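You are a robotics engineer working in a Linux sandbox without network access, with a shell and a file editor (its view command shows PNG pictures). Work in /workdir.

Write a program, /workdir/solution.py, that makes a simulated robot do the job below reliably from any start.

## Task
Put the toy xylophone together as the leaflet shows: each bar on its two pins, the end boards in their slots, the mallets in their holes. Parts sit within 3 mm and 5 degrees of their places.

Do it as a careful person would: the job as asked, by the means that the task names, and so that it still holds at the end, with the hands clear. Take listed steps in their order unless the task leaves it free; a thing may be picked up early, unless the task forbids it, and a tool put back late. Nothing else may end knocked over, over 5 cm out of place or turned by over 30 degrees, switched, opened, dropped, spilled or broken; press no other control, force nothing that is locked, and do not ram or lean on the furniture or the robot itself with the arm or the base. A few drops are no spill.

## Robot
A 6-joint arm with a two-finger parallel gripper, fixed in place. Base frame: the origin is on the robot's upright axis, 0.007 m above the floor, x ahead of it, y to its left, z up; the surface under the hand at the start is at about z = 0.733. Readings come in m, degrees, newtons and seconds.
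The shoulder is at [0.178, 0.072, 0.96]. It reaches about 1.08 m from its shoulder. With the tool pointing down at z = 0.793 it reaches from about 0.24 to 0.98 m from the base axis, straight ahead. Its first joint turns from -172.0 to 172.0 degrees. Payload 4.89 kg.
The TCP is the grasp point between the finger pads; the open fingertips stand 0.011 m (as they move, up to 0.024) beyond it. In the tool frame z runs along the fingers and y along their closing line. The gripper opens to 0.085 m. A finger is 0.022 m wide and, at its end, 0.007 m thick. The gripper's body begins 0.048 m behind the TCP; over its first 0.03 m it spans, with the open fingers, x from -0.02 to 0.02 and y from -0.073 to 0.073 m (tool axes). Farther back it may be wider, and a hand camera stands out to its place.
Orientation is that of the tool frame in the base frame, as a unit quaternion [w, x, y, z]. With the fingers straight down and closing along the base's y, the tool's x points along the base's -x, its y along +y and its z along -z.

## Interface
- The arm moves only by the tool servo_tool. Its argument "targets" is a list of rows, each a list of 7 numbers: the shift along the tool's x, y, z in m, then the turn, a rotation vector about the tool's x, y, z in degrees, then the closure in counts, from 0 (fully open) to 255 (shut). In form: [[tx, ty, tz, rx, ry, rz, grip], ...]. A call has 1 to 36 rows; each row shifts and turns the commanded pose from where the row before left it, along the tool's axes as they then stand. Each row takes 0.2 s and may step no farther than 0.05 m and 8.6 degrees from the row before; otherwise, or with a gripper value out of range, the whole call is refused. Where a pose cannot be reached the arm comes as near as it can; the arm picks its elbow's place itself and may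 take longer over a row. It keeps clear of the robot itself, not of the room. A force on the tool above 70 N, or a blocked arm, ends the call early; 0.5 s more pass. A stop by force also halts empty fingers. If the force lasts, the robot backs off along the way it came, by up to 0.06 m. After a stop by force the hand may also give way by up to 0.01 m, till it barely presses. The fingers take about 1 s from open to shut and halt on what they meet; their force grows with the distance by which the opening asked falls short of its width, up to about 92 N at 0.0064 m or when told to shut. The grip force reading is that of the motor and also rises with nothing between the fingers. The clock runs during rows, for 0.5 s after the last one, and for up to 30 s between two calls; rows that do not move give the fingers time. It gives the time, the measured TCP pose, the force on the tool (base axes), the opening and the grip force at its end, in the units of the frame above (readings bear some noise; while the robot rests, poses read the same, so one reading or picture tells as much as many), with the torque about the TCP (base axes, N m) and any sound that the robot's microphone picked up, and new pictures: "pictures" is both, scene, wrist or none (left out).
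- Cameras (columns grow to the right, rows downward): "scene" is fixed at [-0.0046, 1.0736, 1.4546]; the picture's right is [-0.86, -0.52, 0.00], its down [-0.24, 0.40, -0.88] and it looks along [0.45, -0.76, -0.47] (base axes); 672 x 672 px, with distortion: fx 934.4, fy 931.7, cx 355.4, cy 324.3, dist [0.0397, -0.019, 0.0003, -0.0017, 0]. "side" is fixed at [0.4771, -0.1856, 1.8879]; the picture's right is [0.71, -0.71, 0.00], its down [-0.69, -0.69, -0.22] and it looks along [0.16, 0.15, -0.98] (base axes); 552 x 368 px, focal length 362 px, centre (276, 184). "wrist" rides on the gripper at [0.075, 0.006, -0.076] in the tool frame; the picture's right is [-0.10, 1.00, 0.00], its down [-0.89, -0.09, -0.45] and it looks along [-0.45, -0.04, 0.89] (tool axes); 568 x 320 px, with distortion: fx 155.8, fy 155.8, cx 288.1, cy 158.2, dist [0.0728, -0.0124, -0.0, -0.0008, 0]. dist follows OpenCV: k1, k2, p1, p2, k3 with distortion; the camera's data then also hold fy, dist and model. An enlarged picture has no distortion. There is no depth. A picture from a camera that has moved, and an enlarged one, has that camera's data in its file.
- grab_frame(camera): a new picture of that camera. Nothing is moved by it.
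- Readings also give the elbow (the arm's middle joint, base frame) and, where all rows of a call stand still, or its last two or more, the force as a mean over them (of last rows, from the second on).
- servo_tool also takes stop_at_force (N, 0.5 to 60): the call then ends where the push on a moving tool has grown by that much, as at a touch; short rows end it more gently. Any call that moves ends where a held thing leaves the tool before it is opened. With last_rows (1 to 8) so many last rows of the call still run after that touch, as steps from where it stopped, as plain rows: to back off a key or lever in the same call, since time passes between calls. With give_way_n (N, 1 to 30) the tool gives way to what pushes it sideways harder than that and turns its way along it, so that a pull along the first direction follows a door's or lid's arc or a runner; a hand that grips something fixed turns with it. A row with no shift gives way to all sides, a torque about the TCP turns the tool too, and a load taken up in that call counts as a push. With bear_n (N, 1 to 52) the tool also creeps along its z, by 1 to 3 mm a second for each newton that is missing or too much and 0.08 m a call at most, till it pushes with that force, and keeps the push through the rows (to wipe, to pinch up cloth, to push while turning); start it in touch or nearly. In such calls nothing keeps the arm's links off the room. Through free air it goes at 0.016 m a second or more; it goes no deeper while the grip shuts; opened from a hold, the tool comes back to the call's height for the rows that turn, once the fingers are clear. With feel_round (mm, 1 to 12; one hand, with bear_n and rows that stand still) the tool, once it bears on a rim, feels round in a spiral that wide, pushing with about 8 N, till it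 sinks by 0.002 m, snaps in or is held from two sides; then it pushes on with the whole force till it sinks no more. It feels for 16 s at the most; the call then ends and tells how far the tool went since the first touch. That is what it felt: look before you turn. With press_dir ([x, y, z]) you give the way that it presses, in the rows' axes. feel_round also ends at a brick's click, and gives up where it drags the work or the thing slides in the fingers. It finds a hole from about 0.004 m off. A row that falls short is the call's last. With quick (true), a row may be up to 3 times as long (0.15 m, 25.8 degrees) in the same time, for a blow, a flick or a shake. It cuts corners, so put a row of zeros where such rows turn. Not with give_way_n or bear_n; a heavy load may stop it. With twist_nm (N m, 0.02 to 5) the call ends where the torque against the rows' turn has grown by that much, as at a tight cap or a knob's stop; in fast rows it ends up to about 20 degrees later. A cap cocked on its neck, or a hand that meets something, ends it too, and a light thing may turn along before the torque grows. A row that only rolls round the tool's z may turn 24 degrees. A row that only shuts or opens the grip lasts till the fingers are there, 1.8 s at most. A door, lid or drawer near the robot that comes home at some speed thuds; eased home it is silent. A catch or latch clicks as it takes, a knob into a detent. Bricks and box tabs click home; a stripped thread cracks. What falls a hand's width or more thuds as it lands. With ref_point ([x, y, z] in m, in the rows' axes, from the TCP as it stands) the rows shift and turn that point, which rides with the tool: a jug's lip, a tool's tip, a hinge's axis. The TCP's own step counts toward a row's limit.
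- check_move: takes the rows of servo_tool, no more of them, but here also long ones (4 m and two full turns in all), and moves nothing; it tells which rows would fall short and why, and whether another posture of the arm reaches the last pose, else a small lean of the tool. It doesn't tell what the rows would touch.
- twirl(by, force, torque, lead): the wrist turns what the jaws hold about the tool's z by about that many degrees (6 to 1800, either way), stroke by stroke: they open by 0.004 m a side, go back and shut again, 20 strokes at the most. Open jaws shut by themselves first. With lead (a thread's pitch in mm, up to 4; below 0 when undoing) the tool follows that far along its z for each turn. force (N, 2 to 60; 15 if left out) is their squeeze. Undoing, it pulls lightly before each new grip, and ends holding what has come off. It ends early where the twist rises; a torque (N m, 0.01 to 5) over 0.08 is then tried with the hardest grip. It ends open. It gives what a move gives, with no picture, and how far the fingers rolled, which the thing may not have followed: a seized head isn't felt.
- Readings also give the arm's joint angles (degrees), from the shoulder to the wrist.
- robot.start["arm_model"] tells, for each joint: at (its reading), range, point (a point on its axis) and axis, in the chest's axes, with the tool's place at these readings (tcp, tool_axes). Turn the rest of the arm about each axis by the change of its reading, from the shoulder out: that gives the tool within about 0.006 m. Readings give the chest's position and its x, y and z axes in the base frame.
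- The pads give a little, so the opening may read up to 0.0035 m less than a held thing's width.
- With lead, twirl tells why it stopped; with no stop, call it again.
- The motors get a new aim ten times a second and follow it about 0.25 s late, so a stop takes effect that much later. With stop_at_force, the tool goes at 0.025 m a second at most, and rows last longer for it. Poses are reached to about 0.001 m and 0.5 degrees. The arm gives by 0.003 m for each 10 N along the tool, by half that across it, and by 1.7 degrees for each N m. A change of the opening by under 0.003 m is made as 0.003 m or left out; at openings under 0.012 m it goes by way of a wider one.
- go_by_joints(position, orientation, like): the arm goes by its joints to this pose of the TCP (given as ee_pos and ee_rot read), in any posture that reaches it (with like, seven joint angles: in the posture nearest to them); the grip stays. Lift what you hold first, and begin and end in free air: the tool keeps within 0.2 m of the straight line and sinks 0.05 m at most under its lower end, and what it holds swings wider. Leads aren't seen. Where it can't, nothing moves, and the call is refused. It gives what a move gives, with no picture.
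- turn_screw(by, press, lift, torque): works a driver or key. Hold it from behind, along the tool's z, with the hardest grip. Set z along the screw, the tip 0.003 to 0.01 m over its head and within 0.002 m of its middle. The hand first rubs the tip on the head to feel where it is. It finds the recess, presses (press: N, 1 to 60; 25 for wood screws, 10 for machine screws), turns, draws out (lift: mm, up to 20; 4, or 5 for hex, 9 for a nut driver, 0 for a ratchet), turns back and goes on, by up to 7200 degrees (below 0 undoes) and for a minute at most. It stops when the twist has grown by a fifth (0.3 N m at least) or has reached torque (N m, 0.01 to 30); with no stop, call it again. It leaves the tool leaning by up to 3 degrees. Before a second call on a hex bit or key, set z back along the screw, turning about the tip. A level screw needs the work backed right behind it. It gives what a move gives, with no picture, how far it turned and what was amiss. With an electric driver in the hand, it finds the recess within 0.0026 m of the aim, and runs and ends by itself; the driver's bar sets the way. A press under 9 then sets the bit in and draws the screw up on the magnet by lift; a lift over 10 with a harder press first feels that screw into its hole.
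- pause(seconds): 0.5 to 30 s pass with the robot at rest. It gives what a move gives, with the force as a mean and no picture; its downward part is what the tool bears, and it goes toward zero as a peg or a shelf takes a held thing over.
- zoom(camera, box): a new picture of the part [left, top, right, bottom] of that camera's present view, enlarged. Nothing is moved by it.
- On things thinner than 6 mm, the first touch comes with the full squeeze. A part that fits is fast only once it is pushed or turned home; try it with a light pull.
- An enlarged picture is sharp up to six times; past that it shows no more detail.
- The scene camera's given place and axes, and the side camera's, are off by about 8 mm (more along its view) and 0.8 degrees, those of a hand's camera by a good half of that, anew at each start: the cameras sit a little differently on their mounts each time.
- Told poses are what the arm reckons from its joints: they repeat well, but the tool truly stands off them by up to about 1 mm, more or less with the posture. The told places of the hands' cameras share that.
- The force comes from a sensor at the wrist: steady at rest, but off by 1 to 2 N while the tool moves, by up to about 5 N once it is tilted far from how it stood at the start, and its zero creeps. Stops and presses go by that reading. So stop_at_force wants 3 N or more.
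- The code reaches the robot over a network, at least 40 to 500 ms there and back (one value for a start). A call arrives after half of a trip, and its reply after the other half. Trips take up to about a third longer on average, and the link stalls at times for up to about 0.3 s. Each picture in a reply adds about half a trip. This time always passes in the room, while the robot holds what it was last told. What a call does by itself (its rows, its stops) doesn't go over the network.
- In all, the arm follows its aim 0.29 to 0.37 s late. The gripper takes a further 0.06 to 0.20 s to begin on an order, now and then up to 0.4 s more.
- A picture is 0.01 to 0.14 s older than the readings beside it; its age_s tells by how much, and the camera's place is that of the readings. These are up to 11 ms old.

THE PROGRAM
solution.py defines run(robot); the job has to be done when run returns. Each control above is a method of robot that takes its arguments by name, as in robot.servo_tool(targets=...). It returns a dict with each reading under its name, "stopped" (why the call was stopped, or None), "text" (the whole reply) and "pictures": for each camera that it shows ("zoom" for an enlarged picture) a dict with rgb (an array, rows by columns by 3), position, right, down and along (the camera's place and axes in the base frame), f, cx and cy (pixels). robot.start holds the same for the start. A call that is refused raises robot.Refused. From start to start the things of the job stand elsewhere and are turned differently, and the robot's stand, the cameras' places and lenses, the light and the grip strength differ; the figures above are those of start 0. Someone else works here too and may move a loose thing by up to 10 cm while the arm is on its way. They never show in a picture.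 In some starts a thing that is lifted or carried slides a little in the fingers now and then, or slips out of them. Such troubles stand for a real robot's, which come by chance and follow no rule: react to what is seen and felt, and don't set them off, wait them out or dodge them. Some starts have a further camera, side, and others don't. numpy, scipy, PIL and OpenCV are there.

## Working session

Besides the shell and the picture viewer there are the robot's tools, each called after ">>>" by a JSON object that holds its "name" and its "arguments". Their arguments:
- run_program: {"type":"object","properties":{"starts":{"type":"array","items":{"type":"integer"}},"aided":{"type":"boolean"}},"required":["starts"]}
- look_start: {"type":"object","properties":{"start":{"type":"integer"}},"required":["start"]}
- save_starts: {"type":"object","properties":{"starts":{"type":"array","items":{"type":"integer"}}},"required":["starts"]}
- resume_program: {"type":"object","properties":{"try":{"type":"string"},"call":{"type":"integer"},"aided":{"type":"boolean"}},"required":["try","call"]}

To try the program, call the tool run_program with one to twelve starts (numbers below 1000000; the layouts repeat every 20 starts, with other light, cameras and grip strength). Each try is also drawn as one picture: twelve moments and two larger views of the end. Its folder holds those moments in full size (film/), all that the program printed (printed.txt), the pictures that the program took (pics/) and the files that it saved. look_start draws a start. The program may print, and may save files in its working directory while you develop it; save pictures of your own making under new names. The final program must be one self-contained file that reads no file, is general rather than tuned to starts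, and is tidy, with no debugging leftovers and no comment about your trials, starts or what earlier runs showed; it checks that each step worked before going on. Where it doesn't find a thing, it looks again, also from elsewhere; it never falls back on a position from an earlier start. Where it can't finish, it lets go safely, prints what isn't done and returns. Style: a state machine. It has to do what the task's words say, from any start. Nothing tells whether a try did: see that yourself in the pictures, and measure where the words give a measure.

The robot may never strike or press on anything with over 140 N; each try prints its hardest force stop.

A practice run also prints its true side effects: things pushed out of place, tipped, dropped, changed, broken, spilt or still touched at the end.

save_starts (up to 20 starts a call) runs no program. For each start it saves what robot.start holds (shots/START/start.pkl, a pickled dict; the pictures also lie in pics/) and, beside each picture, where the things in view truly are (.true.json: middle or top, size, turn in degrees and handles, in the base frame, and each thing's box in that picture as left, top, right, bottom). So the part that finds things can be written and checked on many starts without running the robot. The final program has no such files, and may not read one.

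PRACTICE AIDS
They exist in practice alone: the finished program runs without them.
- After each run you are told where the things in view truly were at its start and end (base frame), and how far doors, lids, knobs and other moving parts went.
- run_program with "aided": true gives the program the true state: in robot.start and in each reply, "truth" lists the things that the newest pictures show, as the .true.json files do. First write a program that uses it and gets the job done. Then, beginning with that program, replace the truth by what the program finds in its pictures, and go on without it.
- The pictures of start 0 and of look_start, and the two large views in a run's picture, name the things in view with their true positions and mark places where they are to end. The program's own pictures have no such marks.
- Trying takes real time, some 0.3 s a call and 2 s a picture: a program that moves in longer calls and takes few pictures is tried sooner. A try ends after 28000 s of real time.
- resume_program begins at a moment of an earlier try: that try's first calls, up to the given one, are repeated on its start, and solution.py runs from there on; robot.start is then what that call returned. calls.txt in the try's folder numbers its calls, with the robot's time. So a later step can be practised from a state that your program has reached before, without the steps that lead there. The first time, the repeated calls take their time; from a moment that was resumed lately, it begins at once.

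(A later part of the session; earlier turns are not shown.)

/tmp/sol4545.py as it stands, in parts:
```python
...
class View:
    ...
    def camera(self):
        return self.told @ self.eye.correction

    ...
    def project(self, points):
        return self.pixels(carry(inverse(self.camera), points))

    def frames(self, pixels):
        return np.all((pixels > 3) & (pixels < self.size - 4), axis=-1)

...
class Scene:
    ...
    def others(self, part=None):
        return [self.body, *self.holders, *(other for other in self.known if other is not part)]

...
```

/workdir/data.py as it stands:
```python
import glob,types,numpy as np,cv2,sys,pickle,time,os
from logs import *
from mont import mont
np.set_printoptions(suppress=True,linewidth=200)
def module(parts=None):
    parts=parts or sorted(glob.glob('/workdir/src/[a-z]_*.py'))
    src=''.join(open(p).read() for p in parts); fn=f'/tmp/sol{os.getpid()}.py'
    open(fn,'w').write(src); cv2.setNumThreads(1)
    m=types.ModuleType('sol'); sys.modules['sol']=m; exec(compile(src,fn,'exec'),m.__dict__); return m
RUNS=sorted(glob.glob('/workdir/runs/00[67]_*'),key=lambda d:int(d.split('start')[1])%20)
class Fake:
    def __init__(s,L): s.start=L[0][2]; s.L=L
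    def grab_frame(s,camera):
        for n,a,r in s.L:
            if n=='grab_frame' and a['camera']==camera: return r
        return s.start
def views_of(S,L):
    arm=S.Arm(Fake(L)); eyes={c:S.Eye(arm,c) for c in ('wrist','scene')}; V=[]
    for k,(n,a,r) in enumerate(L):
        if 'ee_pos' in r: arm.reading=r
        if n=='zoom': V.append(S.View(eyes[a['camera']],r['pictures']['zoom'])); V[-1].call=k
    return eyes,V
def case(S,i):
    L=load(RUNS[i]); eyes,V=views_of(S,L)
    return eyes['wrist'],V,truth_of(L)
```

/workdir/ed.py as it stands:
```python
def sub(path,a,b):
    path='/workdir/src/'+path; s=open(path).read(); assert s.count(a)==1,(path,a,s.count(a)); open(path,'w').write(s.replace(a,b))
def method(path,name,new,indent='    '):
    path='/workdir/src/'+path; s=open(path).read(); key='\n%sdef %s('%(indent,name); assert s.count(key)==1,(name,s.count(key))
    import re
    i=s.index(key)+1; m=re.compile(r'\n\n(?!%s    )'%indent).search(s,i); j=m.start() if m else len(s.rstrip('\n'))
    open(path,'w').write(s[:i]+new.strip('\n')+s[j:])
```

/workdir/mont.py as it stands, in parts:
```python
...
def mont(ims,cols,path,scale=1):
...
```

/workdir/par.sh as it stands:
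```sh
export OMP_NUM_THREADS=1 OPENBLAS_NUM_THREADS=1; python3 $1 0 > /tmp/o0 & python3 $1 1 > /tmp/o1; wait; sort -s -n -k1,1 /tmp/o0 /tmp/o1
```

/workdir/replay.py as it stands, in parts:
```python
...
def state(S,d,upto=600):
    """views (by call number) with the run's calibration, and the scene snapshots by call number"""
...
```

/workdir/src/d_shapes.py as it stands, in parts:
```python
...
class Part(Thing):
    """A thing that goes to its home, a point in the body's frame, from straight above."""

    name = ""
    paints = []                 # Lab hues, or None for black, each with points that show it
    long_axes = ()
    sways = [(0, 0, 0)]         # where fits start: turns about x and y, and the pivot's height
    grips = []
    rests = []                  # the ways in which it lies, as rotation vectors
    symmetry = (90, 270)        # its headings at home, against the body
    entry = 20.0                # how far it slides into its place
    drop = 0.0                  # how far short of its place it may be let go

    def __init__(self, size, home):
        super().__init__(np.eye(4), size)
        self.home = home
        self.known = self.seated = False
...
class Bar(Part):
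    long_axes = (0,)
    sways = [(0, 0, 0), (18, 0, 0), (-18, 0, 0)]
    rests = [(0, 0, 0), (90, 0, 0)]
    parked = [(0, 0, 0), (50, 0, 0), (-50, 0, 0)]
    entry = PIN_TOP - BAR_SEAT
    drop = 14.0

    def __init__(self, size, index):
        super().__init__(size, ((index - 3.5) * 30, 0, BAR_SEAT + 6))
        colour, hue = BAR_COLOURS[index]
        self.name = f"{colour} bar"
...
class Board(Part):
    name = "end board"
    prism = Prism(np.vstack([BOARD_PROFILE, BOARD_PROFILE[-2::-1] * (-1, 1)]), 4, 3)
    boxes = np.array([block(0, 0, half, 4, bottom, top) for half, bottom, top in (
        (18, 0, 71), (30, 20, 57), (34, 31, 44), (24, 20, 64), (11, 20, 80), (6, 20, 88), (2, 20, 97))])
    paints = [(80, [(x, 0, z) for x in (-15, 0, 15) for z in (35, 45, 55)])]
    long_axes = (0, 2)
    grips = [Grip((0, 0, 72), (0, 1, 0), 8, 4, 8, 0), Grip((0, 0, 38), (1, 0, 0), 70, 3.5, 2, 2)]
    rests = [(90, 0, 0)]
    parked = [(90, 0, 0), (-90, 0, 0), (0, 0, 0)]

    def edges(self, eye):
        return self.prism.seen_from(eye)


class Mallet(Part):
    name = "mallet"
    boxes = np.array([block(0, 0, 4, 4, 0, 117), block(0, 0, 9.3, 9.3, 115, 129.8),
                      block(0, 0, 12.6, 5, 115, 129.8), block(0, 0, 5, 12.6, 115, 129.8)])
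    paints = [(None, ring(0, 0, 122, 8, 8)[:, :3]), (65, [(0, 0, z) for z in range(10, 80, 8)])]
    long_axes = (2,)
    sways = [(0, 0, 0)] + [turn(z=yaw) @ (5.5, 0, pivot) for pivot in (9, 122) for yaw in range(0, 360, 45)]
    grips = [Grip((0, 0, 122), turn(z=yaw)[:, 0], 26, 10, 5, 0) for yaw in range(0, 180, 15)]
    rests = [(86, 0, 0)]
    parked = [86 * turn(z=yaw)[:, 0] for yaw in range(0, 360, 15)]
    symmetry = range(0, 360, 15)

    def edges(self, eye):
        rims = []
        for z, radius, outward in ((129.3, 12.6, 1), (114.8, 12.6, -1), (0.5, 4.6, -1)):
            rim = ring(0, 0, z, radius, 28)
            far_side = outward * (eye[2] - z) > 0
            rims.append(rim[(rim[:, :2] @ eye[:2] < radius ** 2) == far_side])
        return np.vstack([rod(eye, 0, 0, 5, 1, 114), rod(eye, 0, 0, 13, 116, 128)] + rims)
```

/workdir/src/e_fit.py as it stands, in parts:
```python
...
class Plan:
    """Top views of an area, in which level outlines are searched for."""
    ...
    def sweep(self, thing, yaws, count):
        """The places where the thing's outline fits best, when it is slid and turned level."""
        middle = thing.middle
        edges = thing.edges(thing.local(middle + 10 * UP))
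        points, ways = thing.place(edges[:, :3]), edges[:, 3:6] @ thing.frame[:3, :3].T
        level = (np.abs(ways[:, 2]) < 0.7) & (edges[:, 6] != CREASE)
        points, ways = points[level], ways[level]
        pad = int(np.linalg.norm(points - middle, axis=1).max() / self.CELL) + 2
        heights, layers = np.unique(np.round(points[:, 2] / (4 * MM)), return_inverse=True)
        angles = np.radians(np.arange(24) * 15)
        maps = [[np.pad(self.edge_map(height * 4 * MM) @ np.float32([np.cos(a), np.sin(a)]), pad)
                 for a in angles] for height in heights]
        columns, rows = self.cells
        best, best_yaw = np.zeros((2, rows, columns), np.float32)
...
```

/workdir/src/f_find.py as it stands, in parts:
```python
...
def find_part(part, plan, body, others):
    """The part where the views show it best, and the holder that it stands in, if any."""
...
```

>>> {"name": "run_program", "arguments": {"starts": [20,21,22,23,24,25], "aided": true}}

```text
start 20: the program ran to its end; ended at 1071 s after 452 calls; force stops 0; side effects: xy orange was dropped, not set down; picture: runs/013_start20/film.png
truly, at the start (base frame, m): xylophone body middle [0.596, 0.096, 0.789], turned -78.0 degrees; red xylophone bar middle [0.521, -0.204, 0.75], turned -42.0 degrees; orange xylophone bar middle [0.55, 0.431, 0.75], turned 6.0 degrees; yellow xylophone bar middle [0.675, -0.285, 0.75], turned 137.0 degrees; green xylophone bar middle [0.718, 0.22, 0.75], turned -27.0 degrees; teal xylophone bar middle [0.546, 0.323, 0.75], turned 90.0 degrees; blue xylophone bar middle [0.574, -0.098, 0.75], turned 72.0 degrees; purple xylophone bar middle [0.839, 0.254, 0.739], turned 103.0 degrees; pink xylophone bar middle [0.453, -0.351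, 0.739], turned 67.0 degrees; gold end board middle [0.671, 0.42, 0.8], turned 81.0 degrees; toy mallet middle [0.659, 0.347, 0.818], turned 148.0 degrees; gold end board middle [0.71, -0.167, 0.8], turned -81.0 degrees; toy mallet middle [0.699, -0.095, 0.818], turned -156.0 degrees; holding block middle [0.705, -0.136, 0.757], turned 99.0 degrees; tea towel middle [0.636, -0.476, 0.753], its own corners [[0.663, -0.391, 0.744], [0.749, -0.512, 0.74], [0.616, -0.506, 0.781], [0.566, -0.377, 0.734]], 27% lying open; xylophone leaflet middle [0.925, -0.308, 0.866], turned -85.0 degrees
truly, at the end (base frame, m): xylophone body middle [0.596, 0.096, 0.789], turned -78.0 degrees; red xylophone bar middle [0.573, 0.204, 0.817], turned 102.0 degrees; orange xylophone bar middle [0.58, 0.172, 0.817], turned -78.0 degrees; yellow xylophone bar middle [0.675, -0.285, 0.75], turned 137.0 degrees; green xylophone bar middle [0.718, 0.22, 0.75], turned -27.0 degrees; teal xylophone bar middle [0.546, 0.323, 0.75], turned 90.0 degrees; blue xylophone bar middle [0.574, -0.098, 0.75], turned 73.0 degrees; purple xylophone bar middle [0.839, 0.254, 0.739], turned 103.0 degrees; pink xylophone bar middle [0.453, -0.351, 0.739], turned 67.0 degrees; gold end board middle [0.565, 0.242, 0.847], turned 102.0 degrees; toy mallet middle [0.731, 0.357, 0.763], turned 67.0 degrees; gold end board middle [0.628, -0.05, 0.847], turned -78.0 degrees; toy mallet middle [0.551, -0.026, 0.819], turned -97.0 degrees; grey felt board middle [0.62, 0.107, 0.738], turned -85.0 degrees; holding block middle [0.707, -0.136, 0.757], turned 98.0 degrees
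The red bar is not in the fingers.
The orange bar is not in the fingers.
The end board is not in the fingers.
The mallet is not in the fingers.
Trouble: the mallet is not to be seen.
The mallet is not in the fingers.
The xylophone is complete.

start 21: the program ran to its end; ended at 1343 s after 555 calls; force stops 0; side effects: xy orange was dropped, not set down; picture: runs/013_start21/film.png
truly, at the start (base frame, m): xylophone body middle [0.632, 0.098, 0.797], turned -88.0 degrees; red xylophone bar middle [0.599, 0.324, 0.758], turned -105.0 degrees; orange xylophone bar middle [0.624, -0.168, 0.758], turned -106.0 degrees; yellow xylophone bar middle [0.792, 0.202, 0.758], turned -178.0 degrees; green xylophone bar middle [0.623, -0.354, 0.748], turned 102.0 degrees; teal xylophone bar middle [0.62, 0.492, 0.758], turned 100.0 degrees; blue xylophone bar middle [0.485, -0.088, 0.748], turned 179.0 degrees; purple xylophone bar middle [0.759, 0.509, 0.758], turned 69.0 degrees; pink xylophone bar middle [0.762, -0.277, 0.758], turned 93.0 degrees; gold end board middle [0.753, 0.344, 0.808], turned -80.0 degrees; toy mallet middle [0.741, 0.415, 0.826], turned -18.0 degrees; gold end board middle [0.776, -0.202, 0.808], turned -95.0 degrees; toy mallet middle [0.781, -0.129, 0.826], turned -25.0 degrees; grey felt board middle [0.672, 0.108, 0.747], turned -87.0 degrees
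truly, at the end (base frame, m): xylophone body middle [0.633, 0.098, 0.797], turned -88.0 degrees; red xylophone bar middle [0.629, 0.206, 0.825], turned 91.0 degrees; orange xylophone bar middle [0.63, 0.176, 0.825], turned -88.0 degrees; yellow xylophone bar middle [0.792, 0.202, 0.758], turned -178.0 degrees; green xylophone bar middle [0.623, -0.354, 0.748], turned 102.0 degrees; teal xylophone bar middle [0.62, 0.492, 0.758], turned 100.0 degrees; blue xylophone bar middle [0.485, -0.088, 0.748], turned 179.0 degrees; purple xylophone bar middle [0.76, 0.509, 0.758], turned 69.0 degrees; pink xylophone bar middle [0.762, -0.277, 0.758], turned 93.0 degrees; gold end board middle [0.628, 0.246, 0.855], turned -88.0 degrees; toy mallet middle [0.568, -0.013, 0.827], turned 60.0 degrees; gold end board middle [0.637, -0.051, 0.855], turned -88.0 degrees; toy mallet middle [0.705, -0.009, 0.827], turned -21.0 degrees; grey felt board middle [0.672, 0.108, 0.747], turned -87.0 degrees
The red bar is not in the fingers.
The red bar is not in the fingers.
The orange bar is not in the fingers.
The end board is not in the fingers.
The mallet is not in the fingers.
The mallet is not in the fingers.
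The xylophone is complete.

start 22: the program ran to its end; ended at 1156 s after 538 calls; force stops 0; side effects: xy orange was dropped, not set down; picture: runs/013_start22/film.png
truly, at the start (base frame, m): xylophone body middle [0.565, 0.045, 0.796], turned -82.0 degrees; red xylophone bar middle [0.731, 0.026, 0.759], turned -66.0 degrees; orange xylophone bar middle [0.461, 0.27, 0.759], turned -82.0 degrees; yellow xylophone bar middle [0.66, 0.418, 0.759], turned 127.0 degrees; green xylophone bar middle [0.658, -0.338, 0.759], turned 102.0 degrees; teal xylophone bar middle [0.562, 0.418, 0.759], turned 138.0 degrees; blue xylophone bar middle [0.515, -0.21, 0.759], turned 141.0 degrees; purple xylophone bar middle [0.725, 0.192, 0.759], turned 150.0 degrees; pink xylophone bar middle [0.529, -0.333, 0.759], turned 20.0 degrees; gold end board middle [0.655, 0.248, 0.807], turned -94.0 degrees; toy mallet middle [0.659, 0.319, 0.824], turned 165.0 degrees; gold end board middle [0.706, -0.202, 0.807], turned 79.0 degrees; toy mallet middle [0.692, -0.272, 0.824], turned -65.0 degrees; holding block middle [0.7, -0.232, 0.765], turned -101.0 degrees; grey felt board middle [0.613, 0.026, 0.747], turned -84.0 degrees; tea towel middle [0.626, -0.553, 0.762], its own corners [[0.653, -0.468, 0.752], [0.738, -0.589, 0.749], [0.606, -0.582, 0.79], [0.556, -0.454, 0.743]], 27% lying open
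truly, at the end (base frame, m): xylophone body middle [0.565, 0.045, 0.796], turned -82.0 degrees; red xylophone bar middle [0.55, 0.15, 0.823], turned -82.0 degrees; orange xylophone bar middle [0.553, 0.119, 0.823], turned -83.0 degrees; yellow xylophone bar middle [0.66, 0.418, 0.759], turned 127.0 degrees; green xylophone bar middle [0.658, -0.338, 0.759], turned 102.0 degrees; teal xylophone bar middle [0.562, 0.418, 0.759], turned 138.0 degrees; blue xylophone bar middle [0.515, -0.21, 0.759], turned 141.0 degrees; purple xylophone bar middle [0.725, 0.192, 0.759], turned 150.0 degrees; pink xylophone bar middle [0.529, -0.333, 0.759], turned 20.0 degrees; gold end board middle [0.544, 0.188, 0.853], turned -82.0 degrees; toy mallet middle [0.645, -0.05, 0.825], turned 11.0 degrees; gold end board middle [0.615, -0.176, 0.757], turned -131.0 degrees; toy mallet middle [0.513, -0.069, 0.825], turned 170.0 degrees; holding block middle [0.7, -0.232, 0.765], turned -101.0 degrees; grey felt board middle [0.613, 0.026, 0.747], turned -84.0 degrees
The red bar is not in the fingers.
The orange bar is not in the fingers.
The end board is not in the fingers.
Trouble: the end board is not to be seen.
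The mallet is not in the fingers.
The mallet is not in the fingers.
The xylophone is complete.

start 23: the program ran to its end; ended at 1198 s after 540 calls; force stops 0; side effects: xy orange was dropped, not set down; picture: runs/013_start23/film.png
truly, at the start (base frame, m): xylophone body middle [0.64, 0.062, 0.786], turned -92.0 degrees; red xylophone bar middle [0.702, -0.383, 0.739], turned 96.0 degrees; orange xylophone bar middle [0.6, 0.454, 0.749], turned -21.0 degrees; yellow xylophone bar middle [0.594, 0.316, 0.749], turned -170.0 degrees; green xylophone bar middle [0.573, -0.218, 0.749], turned 166.0 degrees; teal xylophone bar middle [0.854, 0.07, 0.739], turned -173.0 degrees; blue xylophone bar middle [0.755, 0.182, 0.749], turned -6.0 degrees; purple xylophone bar middle [0.651, -0.128, 0.749], turned 111.0 degrees; pink xylophone bar middle [0.94, 0.011, 0.739], turned 51.0 degrees; gold end board middle [0.728, 0.342, 0.797], turned 125.0 degrees; toy mallet middle [0.768, 0.285, 0.814], turned 8.0 degrees; gold end board middle [0.776, -0.235, 0.797], turned -91.0 degrees; toy mallet middle [0.778, -0.166, 0.814], turned 18.0 degrees; grey felt board middle [0.682, 0.07, 0.738], turned -89.0 degrees; holding block middle [0.745, 0.317, 0.756], turned -55.0 degrees
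truly, at the end (base frame, m): xylophone body middle [0.641, 0.065, 0.786], turned -92.0 degrees; red xylophone bar middle [0.645, 0.169, 0.813], turned 87.0 degrees; orange xylophone bar middle [0.644, 0.139, 0.813], turned -93.0 degrees; yellow xylophone bar middle [0.594, 0.316, 0.749], turned -170.0 degrees; green xylophone bar middle [0.57, -0.219, 0.749], turned 169.0 degrees; teal xylophone bar middle [0.854, 0.07, 0.739], turned -173.0 degrees; blue xylophone bar middle [0.755, 0.182, 0.749], turned -6.0 degrees; purple xylophone bar middle [0.651, -0.128, 0.749], turned 111.0 degrees; pink xylophone bar middle [0.94, 0.011, 0.739], turned 51.0 degrees; gold end board middle [0.647, 0.208, 0.842], turned 88.0 degrees; toy mallet middle [0.646, 0.047, 0.803], turned -13.0 degrees; gold end board middle [0.635, -0.078, 0.842], turned -92.0 degrees; toy mallet middle [0.702, -0.042, 0.815], turned -17.0 degrees; holding block middle [0.745, 0.317, 0.756], turned -55.0 degrees
The red bar is not in the fingers.
The orange bar is not in the fingers.
The end board is not in the fingers.
The end board is not in the fingers.
The end board is not in the fingers.
The mallet is not in the fingers.
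The mallet is not in the fingers.
Trouble: the mallet is not to be seen.
The xylophone is complete.

start 24: the program ran to its end; ended at 968 s after 427 calls; force stops 0; side effects: xy orange was dropped, not set down; picture: runs/013_start24/film.png
truly, at the start (base frame, m): xylophone body middle [0.745, 0.053, 0.799], turned -89.0 degrees; red xylophone bar middle [0.9, -0.025, 0.76], turned 6.0 degrees; orange xylophone bar middle [0.657, 0.285, 0.76], turned 73.0 degrees; yellow xylophone bar middle [0.825, -0.288, 0.76], turned -103.0 degrees; green xylophone bar middle [0.73, 0.398, 0.76], turned 9.0 degrees; teal xylophone bar middle [0.964, 0.185, 0.75], turned -166.0 degrees; blue xylophone bar middle [0.71, -0.16, 0.76], turned -125.0 degrees; purple xylophone bar middle [0.832, 0.451, 0.76], turned -99.0 degrees; pink xylophone bar middle [0.831, -0.351, 0.757], turned -65.0 degrees; gold end board middle [0.829, 0.318, 0.811], turned -90.0 degrees; toy mallet middle [0.829, 0.393, 0.829], turned 61.0 degrees; gold end board middle [0.878, -0.159, 0.811], turned 85.0 degrees; toy mallet middle [0.871, -0.234, 0.829], turned -13.0 degrees
truly, at the end (base frame, m): xylophone body middle [0.745, 0.053, 0.799], turned -89.0 degrees; red xylophone bar middle [0.743, 0.165, 0.828], turned 91.0 degrees; orange xylophone bar middle [0.744, 0.133, 0.828], turned 92.0 degrees; yellow xylophone bar middle [0.825, -0.288, 0.76], turned -103.0 degrees; green xylophone bar middle [0.73, 0.398, 0.76], turned 9.0 degrees; teal xylophone bar middle [0.964, 0.185, 0.75], turned -166.0 degrees; blue xylophone bar middle [0.71, -0.16, 0.76], turned -125.0 degrees; purple xylophone bar middle [0.832, 0.451, 0.76], turned -99.0 degrees; pink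 xylophone bar middle [0.831, -0.351, 0.757], turned -65.0 degrees; gold end board middle [0.742, 0.206, 0.859], turned -89.0 degrees; toy mallet middle [0.751, 0.08, 0.832], turned -4.0 degrees; gold end board middle [0.8, -0.123, 0.806], turned 89.0 degrees; toy mallet middle [0.818, -0.058, 0.83], turned -26.0 degrees; grey felt board middle [0.773, 0.073, 0.748], turned -88.0 degrees; holding block middle [0.875, -0.191, 0.767], turned -95.0 degrees
The red bar is not in the fingers.
The orange bar is not in the fingers.
The end board is not in the fingers.
Trouble: the end board is not to be seen.
The mallet is not in the fingers.
The mallet is not in the fingers.
Trouble: there is no room for the fingers at the mallet.
The xylophone is complete.

start 25: the program ran to its end; ended at 921 s after 374 calls; force stops 0; side effects: xy orange was dropped, not set down; picture: runs/013_start25/film.png
truly, at the start (base frame, m): xylophone body middle [0.695, 0.015, 0.799], turned -99.0 degrees; red xylophone bar middle [0.704, 0.215, 0.764], turned 94.0 degrees; orange xylophone bar middle [0.63, 0.394, 0.764], turned 44.0 degrees; yellow xylophone bar middle [0.617, -0.346, 0.764], turned -19.0 degrees; green xylophone bar middle [0.673, -0.226, 0.764], turned -108.0 degrees; teal xylophone bar middle [0.814, 0.485, 0.754], turned 101.0 degrees; blue xylophone bar middle [0.71, 0.267, 0.764], turned 83.0 degrees; purple xylophone bar middle [0.705, -0.158, 0.764], turned 88.0 degrees; pink xylophone bar middle [0.965, -0.028, 0.754], turned 169.0 degrees; gold end board middle [0.831, 0.236, 0.809], turned -65.0 degrees; toy mallet middle [0.803, 0.295, 0.825], turned 25.0 degrees; gold end board middle [0.808, -0.237, 0.809], turned -90.0 degrees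; toy mallet middle [0.808, -0.172, 0.825], turned 58.0 degrees
truly, at the end (base frame, m): xylophone body middle [0.695, 0.015, 0.799], turned -99.0 degrees; red xylophone bar middle [0.711, 0.11, 0.824], turned -99.0 degrees; orange xylophone bar middle [0.707, 0.083, 0.824], turned 82.0 degrees; yellow xylophone bar middle [0.617, -0.346, 0.764], turned -19.0 degrees; green xylophone bar middle [0.671, -0.229, 0.764], turned -108.0 degrees; teal xylophone bar middle [0.814, 0.485, 0.754], turned 101.0 degrees; blue xylophone bar middle [0.71, 0.267, 0.764], turned 83.0 degrees; purple xylophone bar middle [0.706, -0.151, 0.764], turned 93.0 degrees; pink xylophone bar middle [0.965, -0.028, 0.754], turned 169.0 degrees; gold end board middle [0.717, 0.145, 0.851], turned -99.0 degrees; toy mallet middle [0.62, -0.071, 0.826], turned -123.0 degrees; gold end board middle [0.673, -0.116, 0.851], turned 80.0 degrees; toy mallet middle [0.74, -0.091, 0.825], turned 39.0 degrees; grey felt board middle [0.742, 0.032, 0.754], turned -92.0 degrees; holding block middle [0.808, -0.209, 0.77], turned 90.0 degrees
The red bar is not in the fingers.
The red bar is not in the fingers.
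The orange bar is not in the fingers.
The end board is not in the fingers.
The mallet is not in the fingers.
The mallet is not in the fingers.
The xylophone is complete.
```

```bash
cd /workdir; python3 an.py '013_*' 330 | cut -c1-420; grep -n "FINISH" runs/013*/dev.txt
```

```text
013_start20  451 t=1068 real=1155
   red bar call 61 INSP,GRA,LIF,CAR,SEA,INSP,GRA,LIF,CAR,INSE,INSP | find red bar 0.93 [465.8  26.4 758.1] tilt 15
   orange bar call 112 INSP,GRA,LIF,CAR,SEA,INSP | find orange bar 0.87 [580.5 172.2 817.5] tilt 0
   end board call 144  | hold [  0.  -0. -19.] 0deg [1.0, 1.0]
   end board call 175 INSP,GRA,LIF,CAR,SEA,INSP,GRA,INSP,GRA,LIF,CAR,PAR,INSP,GRA,LIF,CAR,INSE,INSP | find end board 0.92 [ 645.5 -139.7  766.3] tilt 104; SEND False stopped in row 3: the held thing left the tool; the commanded pose is now the; touch4@2
   mallet call 262 INSP,GRA,LIF,CAR,SEA,INSP,SEA,FIN | find mallet 0.76 [639.9  33.2 812.3] tilt 86; track mallet F s0.62 m126.9/85.9; find mallet None; find mallet None; find mallet None
   mallet call 396 INSP,GRA,LIF,CAR,SEA,INSP,GRA,LIF,CAR,INSE,INSP | find mallet 0.93 [ 574.6 -121.1  762.2] tilt 95; hold [-4. -7.  0.] 4deg [0.81, 0.95]
013_start21  554 t=1339 real=1360
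   red bar call 61 INSP,GRA,LIF,CAR,SEA,INSP,GRA,LIF,CAR,SEA,INSP,GRA,LIF,CAR,INSE,INSP | find red bar 0.93 [594.1 315.7 758.4] tilt 1; SEND False stopped in row 5: the held thing left the tool; the commanded pose is now the; find red bar 0.94 [593.1 314.8 758.4] tilt 2
   orange bar call 137 INSP,GRA,LIF,CAR,SEA,INSP | find orange bar 0.88 [629.9 175.7 824.7] tilt 4
   end board call 169 INSP,GRA,LIF,CAR,INSE,INSE,INSE,INSE,INSE,INSE,INSE,INSE,INSE,INSE,INSE,PAR,INSP,GRA,LIF,CAR,INSE,INSP | hold [0. 0. 0.] 0deg [0.79, 0.12]; touch5@32; hold [0. 0. 0.] 0deg [0.78, 0.15]; touch6@2; hold [0. 0. 0.] 0deg [0.78, 0.12]; touch5@32; hold [0. 0. 0.] 0deg [0.72, 0.13]; touch5@32; hold [0. 0. 0.] 0deg [0.83, 0.15]; touch5@32; hold [0. 0. 0.] 0deg [0.76, 0.15]; touch5@32; hold [0. 0. 0.] 0d
   end board call 281 INSP,GRA,LIF,CAR,SEA,INSP,GRA,LIF,CAR,PAR,INSP,GRA,SEA,INSP,GRA,LIF,CAR,INSE,INSP | find end board 0.88 [699.3 -87.  756.3] tilt 90; touch4@2; touch6@4; track end F s0.49 m314.2/89.8; find end board 0.85 [443.3 164.6 745.2] tilt 90
   mallet call 380 INSP,GRA,LIF,CAR,SEA,INSP,GRA,LIF,CAR,INSE,INSE,INSP | find mallet 0.87 [ 779.8 -125.3  825. ] tilt 5; hold [ 1. -0. -1.] 1deg [0.58, 0.98]; touch5@25; hold [ 0. -0. -0.] 0deg [0.65, 0.96]
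   mallet call 438 INSP,GRA,LIF,CAR,SEA,INSP,GRA,LIF,CAR,PAR,INSP,GRA,LIF,CAR,PAR,INSP,GRA,LIF,CAR,INSE,INSP,GRA,STR,INSP | find mallet 0.86 [523.  107.6 774.7] tilt 109; touch4@5; touch4@2; track mallet  s0.96 m11.0/5.1
013_start22  537 t=1153 real=1308
   red bar call 61 INSP,GRA,LIF,CAR,SEA,INSP,GRA,LIF,CAR,INSE,INSP | find red bar 0.94 [669.3  74.6 776.5] tilt 15
   orange bar call 118 INSP,GRA,LIF,CAR,SEA,INSP | find orange bar 0.89 [551.9 119.2 824.1] tilt 2
   end board call 151 INSP,GRA,LIF,CAR,INSE,INSE,INSE,INSE,INSE,INSE,INSE,INSE,INSE,INSE,INSE,PAR,INSP,GRA,LIF,CAR,INSE,INSP | hold [0. 0. 0.] 0deg [0.58, 0.07]; touch5@29; hold [0. 0. 0.] 0deg [0.66, 0.1]; touch5@29; hold [0. 0. 0.] 0deg [0.43, 0.12]; touch5@29; hold [0. 0. 0.] 0deg [0.66, 0.1]; touch5@28; hold [0. 0. 0.] 0deg [0.66, 0.11]; touch5@30; hold [0. 0. 0.] 0deg [0.31, 0.09]; touch5@29; hold [0. 0. 0.] 0de
   end board call 278 INSP,GRA,LIF,CAR,SEA,INSP,SEA,FIN | find end board 0.65 [ 885.4 -517.3  737.4] tilt 91; track end F s0.34 m568.0/89.4; track mallet  s0.73 m269.1/0.5; find end board None; find end board None; find end board None
   mallet call 411 INSP,GRA,LIF,CAR,SEA,INSP,GRA,LIF,CAR,INSE,INSP,GRA,STR,INSP | find mallet 0.92 [600.9 325.1 777.6] tilt 101; track mallet  s0.95 m2.8/1.2
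   mallet call 485 INSP,GRA,LIF,CAR,SEA,INSP,GRA,LIF,CAR,INSE,INSP | find mallet 0.94 [ 571.1 -141.2  805.4] tilt 55
013_start23  539 t=1167 real=1294
   red bar call 61 INSP,GRA,LIF,CAR,SEA,INSP,SEA,INSP,GRA,LIF,CAR,INSE,INSP | find red bar 0.98 [959.   -5.2 743.1] tilt 29; track red F s0.42 m366.8/48.2; find red bar 0.95 [661.4   0.1 814.4] tilt 1; touch6@-0; bodyT 3.0 s0.96
   orange bar call 137 INSP,GRA,LIF,CAR,SEA,INSP | find orange bar 0.89 [645.1 138.6 813.7] tilt 1
   end board call 172 INSP,GRA,LIF,CAR,SEA,INSP,GRA,LIF,CAR,PAR,INSP,GRA,LIF,CAR,INSE,INSP | find end board 0.67 [839.7 370.  741.7] tilt 94; touch4@4
   end board call 249 INSP,GRA,LIF,CAR,SEA,INSP,GRA,DRA,SEA,INSP,GRA,LIF,CAR,INSE,PAR,CAR,SEA,INSP,GRA,LIF,CAR,INSE,INSP | find end board 0.84 [ 603.7 -120.2  754. ] tilt 94; touch4@8; track end F s0.37 m179.7/88.0; find end board 0.97 [ 574.7 -121.8  754.2] tilt 98; hold [-0. -1.  0.] 2deg [0.54, 0.57]; SEND False stopped in row 29: the held thing left the tool; the commanded pose is now th; find end board 0.92 [395
   mallet call 352 INSP,GRA,LIF,CAR,SEA,INSP,GRA,LIF,CAR,INSE,INSP,GRA,STR,INSP | find mallet 0.86 [ 672.7 -153.8  753.7] tilt 85; track mallet  s0.98 m10.8/5.2
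   mallet call 421 INSP,GRA,LIF,CAR,SEA,FIN | find mallet None; find mallet None; find mallet None
013_start24  426 t=954 real=985
   red bar call 61 INSP,GRA,LIF,CAR,SEA,INSP,GRA,LIF,CAR,INSE,INSP | find red bar 0.96 [901.3  69.4 759.3] tilt 9
   orange bar call 117 INSP,GRA,LIF,CAR,SEA,INSP | find orange bar 0.90 [743.9 133.7 828.8] tilt 2
   end board call 151  | hold [  1.  -0. -19.] 1deg [1.0, 1.0]
   end board call 180 INSP,GRA,LIF,CAR,SEA,FIN | find end board None; find end board None; find end board None
   mallet call 299 INSP,GRA,LIF,CAR,SEA,INSP,GRA,LIF,CAR,PAR,INSP,GRA,LIF,CAR,PAR,INSP,GRA,LIF,CAR,INSE,INSP | find mallet 1.00 [880.2 -15.7 763.3] tilt 85; touch4@3; touch4@4; track mallet  s0.92 m2.3/0.8
   mallet call 395 INSP,GRA,LIF,CAR,SEA,INSP,GRA,DRA,FIN | find mallet 0.99 [751.3  81.1 832.5] tilt 101
013_start25  373 t=918 real=930
   red bar call 61 INSP,GRA,LIF,CAR,SEA,INSP,GRA,LIF,CAR,INSE,SEA,INSP,GRA,LIF,CAR,INSE,INSP | find red bar 0.92 [719.8 217.1 764.1] tilt 4; SEND False stopped in row 7: the held thing left the tool; the commanded pose is now the; find red bar 0.93 [721.1 213.8 764.7] tilt 2
   orange bar call 140 INSP,GRA,LIF,CAR,SEA,INSP | track mallet  s0.73 m106.2/2.2; find orange bar 0.86 [706.3  83.4 824.1] tilt 2
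   end board call 179  | hold [ -0.   0. -22.] 1deg [1.0, 0.99]
   end board call 212 INSP,GRA,LIF,CAR,SEA,INSP,GRA,LIF,CAR,INSE,INSP | find end board 0.92 [ 670.9 -209.4  771.1] tilt 78
   mallet call 266 INSP,GRA,LIF,CAR,SEA,INSP,GRA,LIF,CAR,INSE,INSP | find mallet 0.65 [ 816.7 -167.6  841.8] tilt 2
   mallet call 316 INSP,GRA,LIF,CAR,SEA,INSP,GRA,LIF,CAR,INSE,INSP | find mallet 0.71 [503.5 321.9 765.4] tilt 81
runs/013_start20/dev.txt:159:== FINISH mallet call 396 t=904 real=1013
runs/013_start20/dev.txt:191:== FINISH mallet call 451 t=1068 real=1155
runs/013_start21/dev.txt:313:== FINISH mallet call 554 t=1339 real=1360
runs/013_start22/dev.txt:188:== FINISH end board call 411 t=837 real=1018
runs/013_start22/dev.txt:258:== FINISH mallet call 537 t=1153 real=1308
runs/013_start23/dev.txt:243:== FINISH mallet call 539 t=1167 real=1294
runs/013_start23/dev.txt:245:== FINISH mallet call 539 t=1167 real=1294
runs/013_start24/dev.txt:110:== FINISH end board call 299 t=608 real=650
runs/013_start24/dev.txt:190:== FINISH mallet call 426 t=954 real=985
runs/013_start24/dev.txt:192:== FINISH mallet call 426 t=954 real=985
runs/013_start25/dev.txt:196:== FINISH mallet call 373 t=918 real=930
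```

```bash
cd /workdir && cat > t28.py <<'E'
from replay import *
S=module()
ims=[]
for run,name,near in (('013_start20','mallet',(.731,.357,.763)),('013_start22','board',(.615,-.176,.757)),('013_start23','mallet',(.646,.047,.803)),('013_start24','board',(.8,-.123,.806)),('013_start24','mallet',(.751,.08,.832))):
    L,V,sc=state(S,run)
    c=[v for v in V.values() if v.eye.name=='wrist' and any(name in t['name'] and np.linalg.norm(np.subtract(t['centre'],near))<.003 for t in L[v.call][2].get('truth') or [])]
    c=[v for v in c if v.frames(v.project(np.array(near)))]
    c.sort(key=lambda v:np.linalg.norm(v.project(np.array(near))-v.centre))
    for v in c[:1]+c[len(c)//2:len(c)//2+1]:
        u=v.project(np.array(near)); r=0.1*v.focal/np.linalg.norm(v.camera[:3,3]-near)
        ims.append(cv2.resize(cv2.getRectSubPix(v.rgb,(int(2*r),)*2,tuple(u)),(360,360),interpolation=cv2.INTER_CUBIC))
    print(run,[v.call for v in c[:5]],[t for t in L[c[0].call][2]['truth'] if np.linalg.norm(np.subtract(t['centre'],near))<.003])
    del L,V,c
mont(ims[::2]+ims[1::2],5,'v/a.png')
E
python3 t28.py; grep -n "SEARCH" runs/013_start2[0234]/dev.txt | cut -c10-80
```

```text
013_start20 [330, 289, 283, 316, 287] [{'name': 'toy mallet', 'centre': [0.731, 0.357, 0.763], 'size': [0.027, 0.027, 0.138], 'yaw': 68.0, 'tilt': 106, 'foot_top_z': [0.728, 0.798]}]
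013_start22 [505, 513, 515, 511, 507] [{'name': 'gold end board', 'centre': [0.615, -0.176, 0.757], 'size': [0.008, 0.072, 0.099], 'yaw': -130.0, 'tilt': 90, 'foot_top_z': [0.753, 0.761]}]
013_start23 [441, 509, 461, 443, 515] [{'name': 'toy mallet', 'centre': [0.646, 0.047, 0.803], 'size': [0.026, 0.026, 0.132], 'yaw': -13.0, 'tilt': 86, 'foot_top_z': [0.784, 0.822]}]
013_start24 [325, 201, 275, 229, 207] [{'name': 'gold end board', 'centre': [0.8, -0.123, 0.806], 'size': [0.009, 0.076, 0.105], 'yaw': 89.0, 'tilt': 0, 'foot_top_z': [0.753, 0.858]}]
013_start24 [417, 415, 419, 425, 421] [{'name': 'toy mallet', 'centre': [0.751, 0.08, 0.832], 'size': [0.028, 0.028, 0.141], 'yaw': -4.0, 'tilt': 101, 'foot_top_z': [0.801, 0.864]}]
start20/dev.txt:26:== SEARCH red bar call 77 t=201 real=281
start20/dev.txt:59:== SEARCH orange bar call 129 t=316 real=371
start20/dev.txt:98:== SEARCH end board call 193 t=444 real=482
start20/dev.txt:144:== SEARCH mallet call 279 t=652 real=661
start20/dev.txt:149:== SEARCH mallet call 294 t=694 real=717
start20/dev.txt:170:== SEARCH mallet call 414 t=972 real=1058
start22/dev.txt:26:== SEARCH red bar call 79 t=197 real=285
start22/dev.txt:59:== SEARCH orange bar call 136 t=314 real=380
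start22/dev.txt:171:== SEARCH end board call 294 t=623 real=789
start22/dev.txt:177:== SEARCH end board call 309 t=658 real=823
start22/dev.txt:198:== SEARCH mallet call 428 t=899 real=1060
start22/dev.txt:237:== SEARCH mallet call 501 t=1059 real=1212
start23/dev.txt:26:== SEARCH red bar call 82 t=198 real=276
start23/dev.txt:35:== SEARCH red bar call 98 t=224 real=297
start23/dev.txt:68:== SEARCH orange bar call 157 t=342 real=396
start23/dev.txt:86:== SEARCH end board call 191 t=398 real=445
start23/dev.txt:127:== SEARCH end board call 266 t=582 real=609
start23/dev.txt:149:== SEARCH end board call 285 t=628 real=656
start23/dev.txt:168:== SEARCH end board call 314 t=705 real=736
start23/dev.txt:197:== SEARCH mallet call 367 t=819 real=849
start23/dev.txt:236:== SEARCH mallet call 437 t=972 real=994
start24/dev.txt:26:== SEARCH red bar call 81 t=201 real=277
start24/dev.txt:60:== SEARCH orange bar call 136 t=316 real=367
start24/dev.txt:98:== SEARCH end board call 197 t=431 real=467
start24/dev.txt:120:== SEARCH mallet call 315 t=669 real=696
start24/dev.txt:170:== SEARCH mallet call 411 t=917 real=916
```

View /workdir/v/a.png

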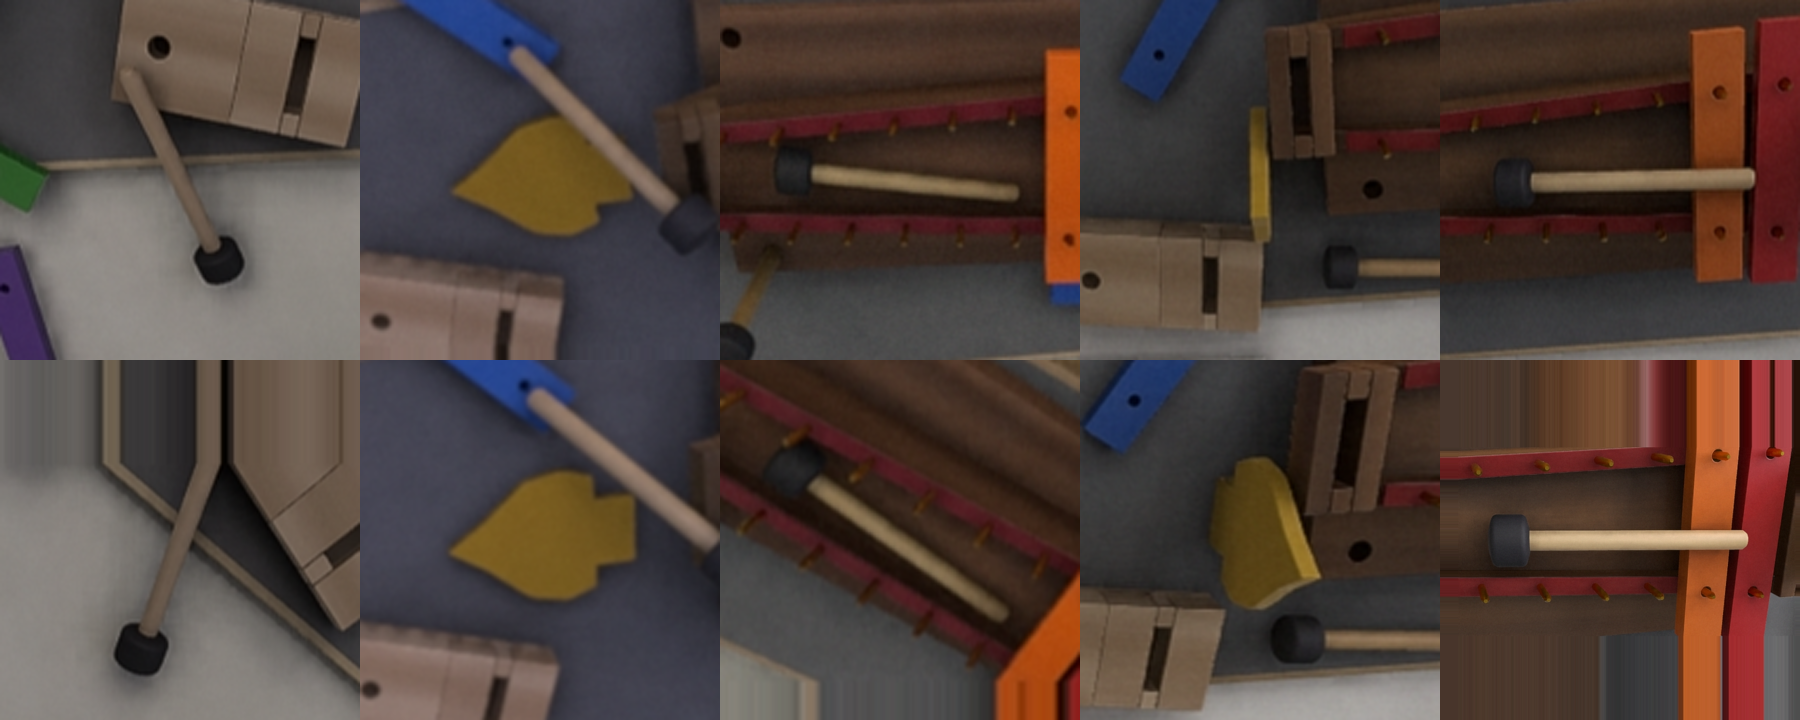

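```bash
cd /workdir && cat > /tmp/e.py <<'E'
from ed import *
sub('d_shapes.py','rests = [(0, 0, 0), (90, 0, 0)]','rests = [(0, 0, 0), (90, 0, 0), (0, 30, 0), (0, -30, 0)]')
sub('d_shapes.py','rests = [(90, 0, 0)]','rests = [(tilt, 0, 0) for tilt in (90, 0, 60, 120, 30)]')
sub('d_shapes.py','rests = [(86, 0, 0)]','rests = [(tilt, 0, 0) for tilt in (86, 104, 68, 122, 50)]')
sub('d_shapes.py','# the ways in which it lies, as rotation vectors','# the ways in which it lies or leans, as rotation vectors\n    parked = []                 # the ways in which it may be laid down')
sub('e_fit.py','np.abs(ways[:, 2]) < 0.7)','np.abs(ways[:, 2]) < 0.87)')
E
PYTHONPATH=. python3 /tmp/e.py
cat > t29.py <<'E'
from replay import *
S=module()
import re
cases=[]
for d in sorted(glob.glob('runs/013_*')):
    for m in re.finditer(r'== SEARCH (.*) call (\d+)',open(d+'/dev.txt').read()): cases.append((d,int(m[2])))
last=None
for d,k in [c for c in cases if int(c[0][-1])%2==int(sys.argv[1])]:
    if d!=last: L=V=None; L,V,sc=state(S,d); last=d
    s=sc(k); p=s.part; p.known=False; views=[V[c] for c in sorted(V) if c>k][:4]; t=time.time()
    f,h=S.find_part(p,S.Plan(views,*S.AREA),s.body,s.others())
    T=[t for v in views for t in L[v.call][2].get('truth') or [] if p.name.split()[0] in t['name']]
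    T=min(T,key=lambda t:np.linalg.norm(t['centre']-(f or p).middle)) if T else None
    print(d[-2:],k,p.name,f and '%.2f'%f.support,T and ('tilt',T.get('tilt'),'err %.0f'%(1e3*np.linalg.norm(T['centre']-(f or p).middle))),'%.0fs'%(time.time()-t),flush=True)
E
time bash par.sh t29.py
```

```text
20 77 red bar 0.93 ('tilt', 164, 'err 1') 2s
20 129 orange bar 0.87 ('tilt', 0, 'err 1') 0s
20 193 end board 0.92 ('tilt', 104, 'err 1') 4s
20 279 mallet 0.96 ('tilt', 106, 'err 1') 16s
20 294 mallet 0.87 ('tilt', 106, 'err 3') 16s
20 414 mallet 0.93 ('tilt', 94, 'err 2') 12s
21 79 red bar 0.93 ('tilt', 180, 'err 1') 1s
21 101 red bar 0.94 ('tilt', 180, 'err 1') 1s
21 154 orange bar 0.88 ('tilt', 0, 'err 0') 0s
21 299 end board 0.88 ('tilt', 90, 'err 0') 4s
21 342 end board 0.85 ('tilt', 90, 'err 1') 3s
21 395 mallet 0.87 ('tilt', 5, 'err 2') 1s
21 455 mallet 0.86 ('tilt', 108, 'err 1') 10s
22 79 red bar 0.94 ('tilt', 15, 'err 2') 1s
22 136 orange bar 0.89 ('tilt', 0, 'err 2') 0s
22 294 end board 1.00 ('tilt', 0, 'err 1') 7s
22 309 end board 0.67 ('tilt', 0, 'err 128') 53s
22 428 mallet 0.92 ('tilt', 101, 'err 2') 7s
22 501 mallet 0.94 ('tilt', 56, 'err 2') 16s
23 82 red bar 0.96 ('tilt', 0, 'err 2') 5s
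23 98 red bar 0.95 ('tilt', 0, 'err 2') 6s
23 157 orange bar 0.89 ('tilt', 0, 'err 1') 0s
23 191 end board 0.71 ('tilt', 94, 'err 1') 52s
23 266 end board 0.84 ('tilt', 96, 'err 3') 4s
23 285 end board 0.97 ('tilt', 97, 'err 2') 4s
23 314 end board 0.92 ('tilt', 90, 'err 1') 3s
23 367 mallet 0.86 ('tilt', 86, 'err 1') 15s
23 437 mallet None ('tilt', 86, 'err 181') 95s
24 81 red bar 0.96 ('tilt', 0, 'err 2') 1s
24 136 orange bar 0.89 ('tilt', 0, 'err 1') 0s
24 197 end board 1.00 ('tilt', 0, 'err 1') 7s
24 315 mallet 1.00 ('tilt', 86, 'err 2') 12s
24 411 mallet 0.99 ('tilt', 101, 'err 1') 35s
25 78 red bar 0.92 ('tilt', 180, 'err 0') 1s
25 102 red bar 0.93 ('tilt', 180, 'err 1') 1s
25 164 orange bar 0.86 ('tilt', 0, 'err 1') 0s
25 230 end board 0.92 ('tilt', 79, 'err 1') 4s
25 281 mallet 0.65 ('tilt', 1, 'err 2') 85s
25 335 mallet 0.71 ('tilt', 86, 'err 9') 102s
real	6m48.282s
user	9m48.040s
sys	0m8.464s
```

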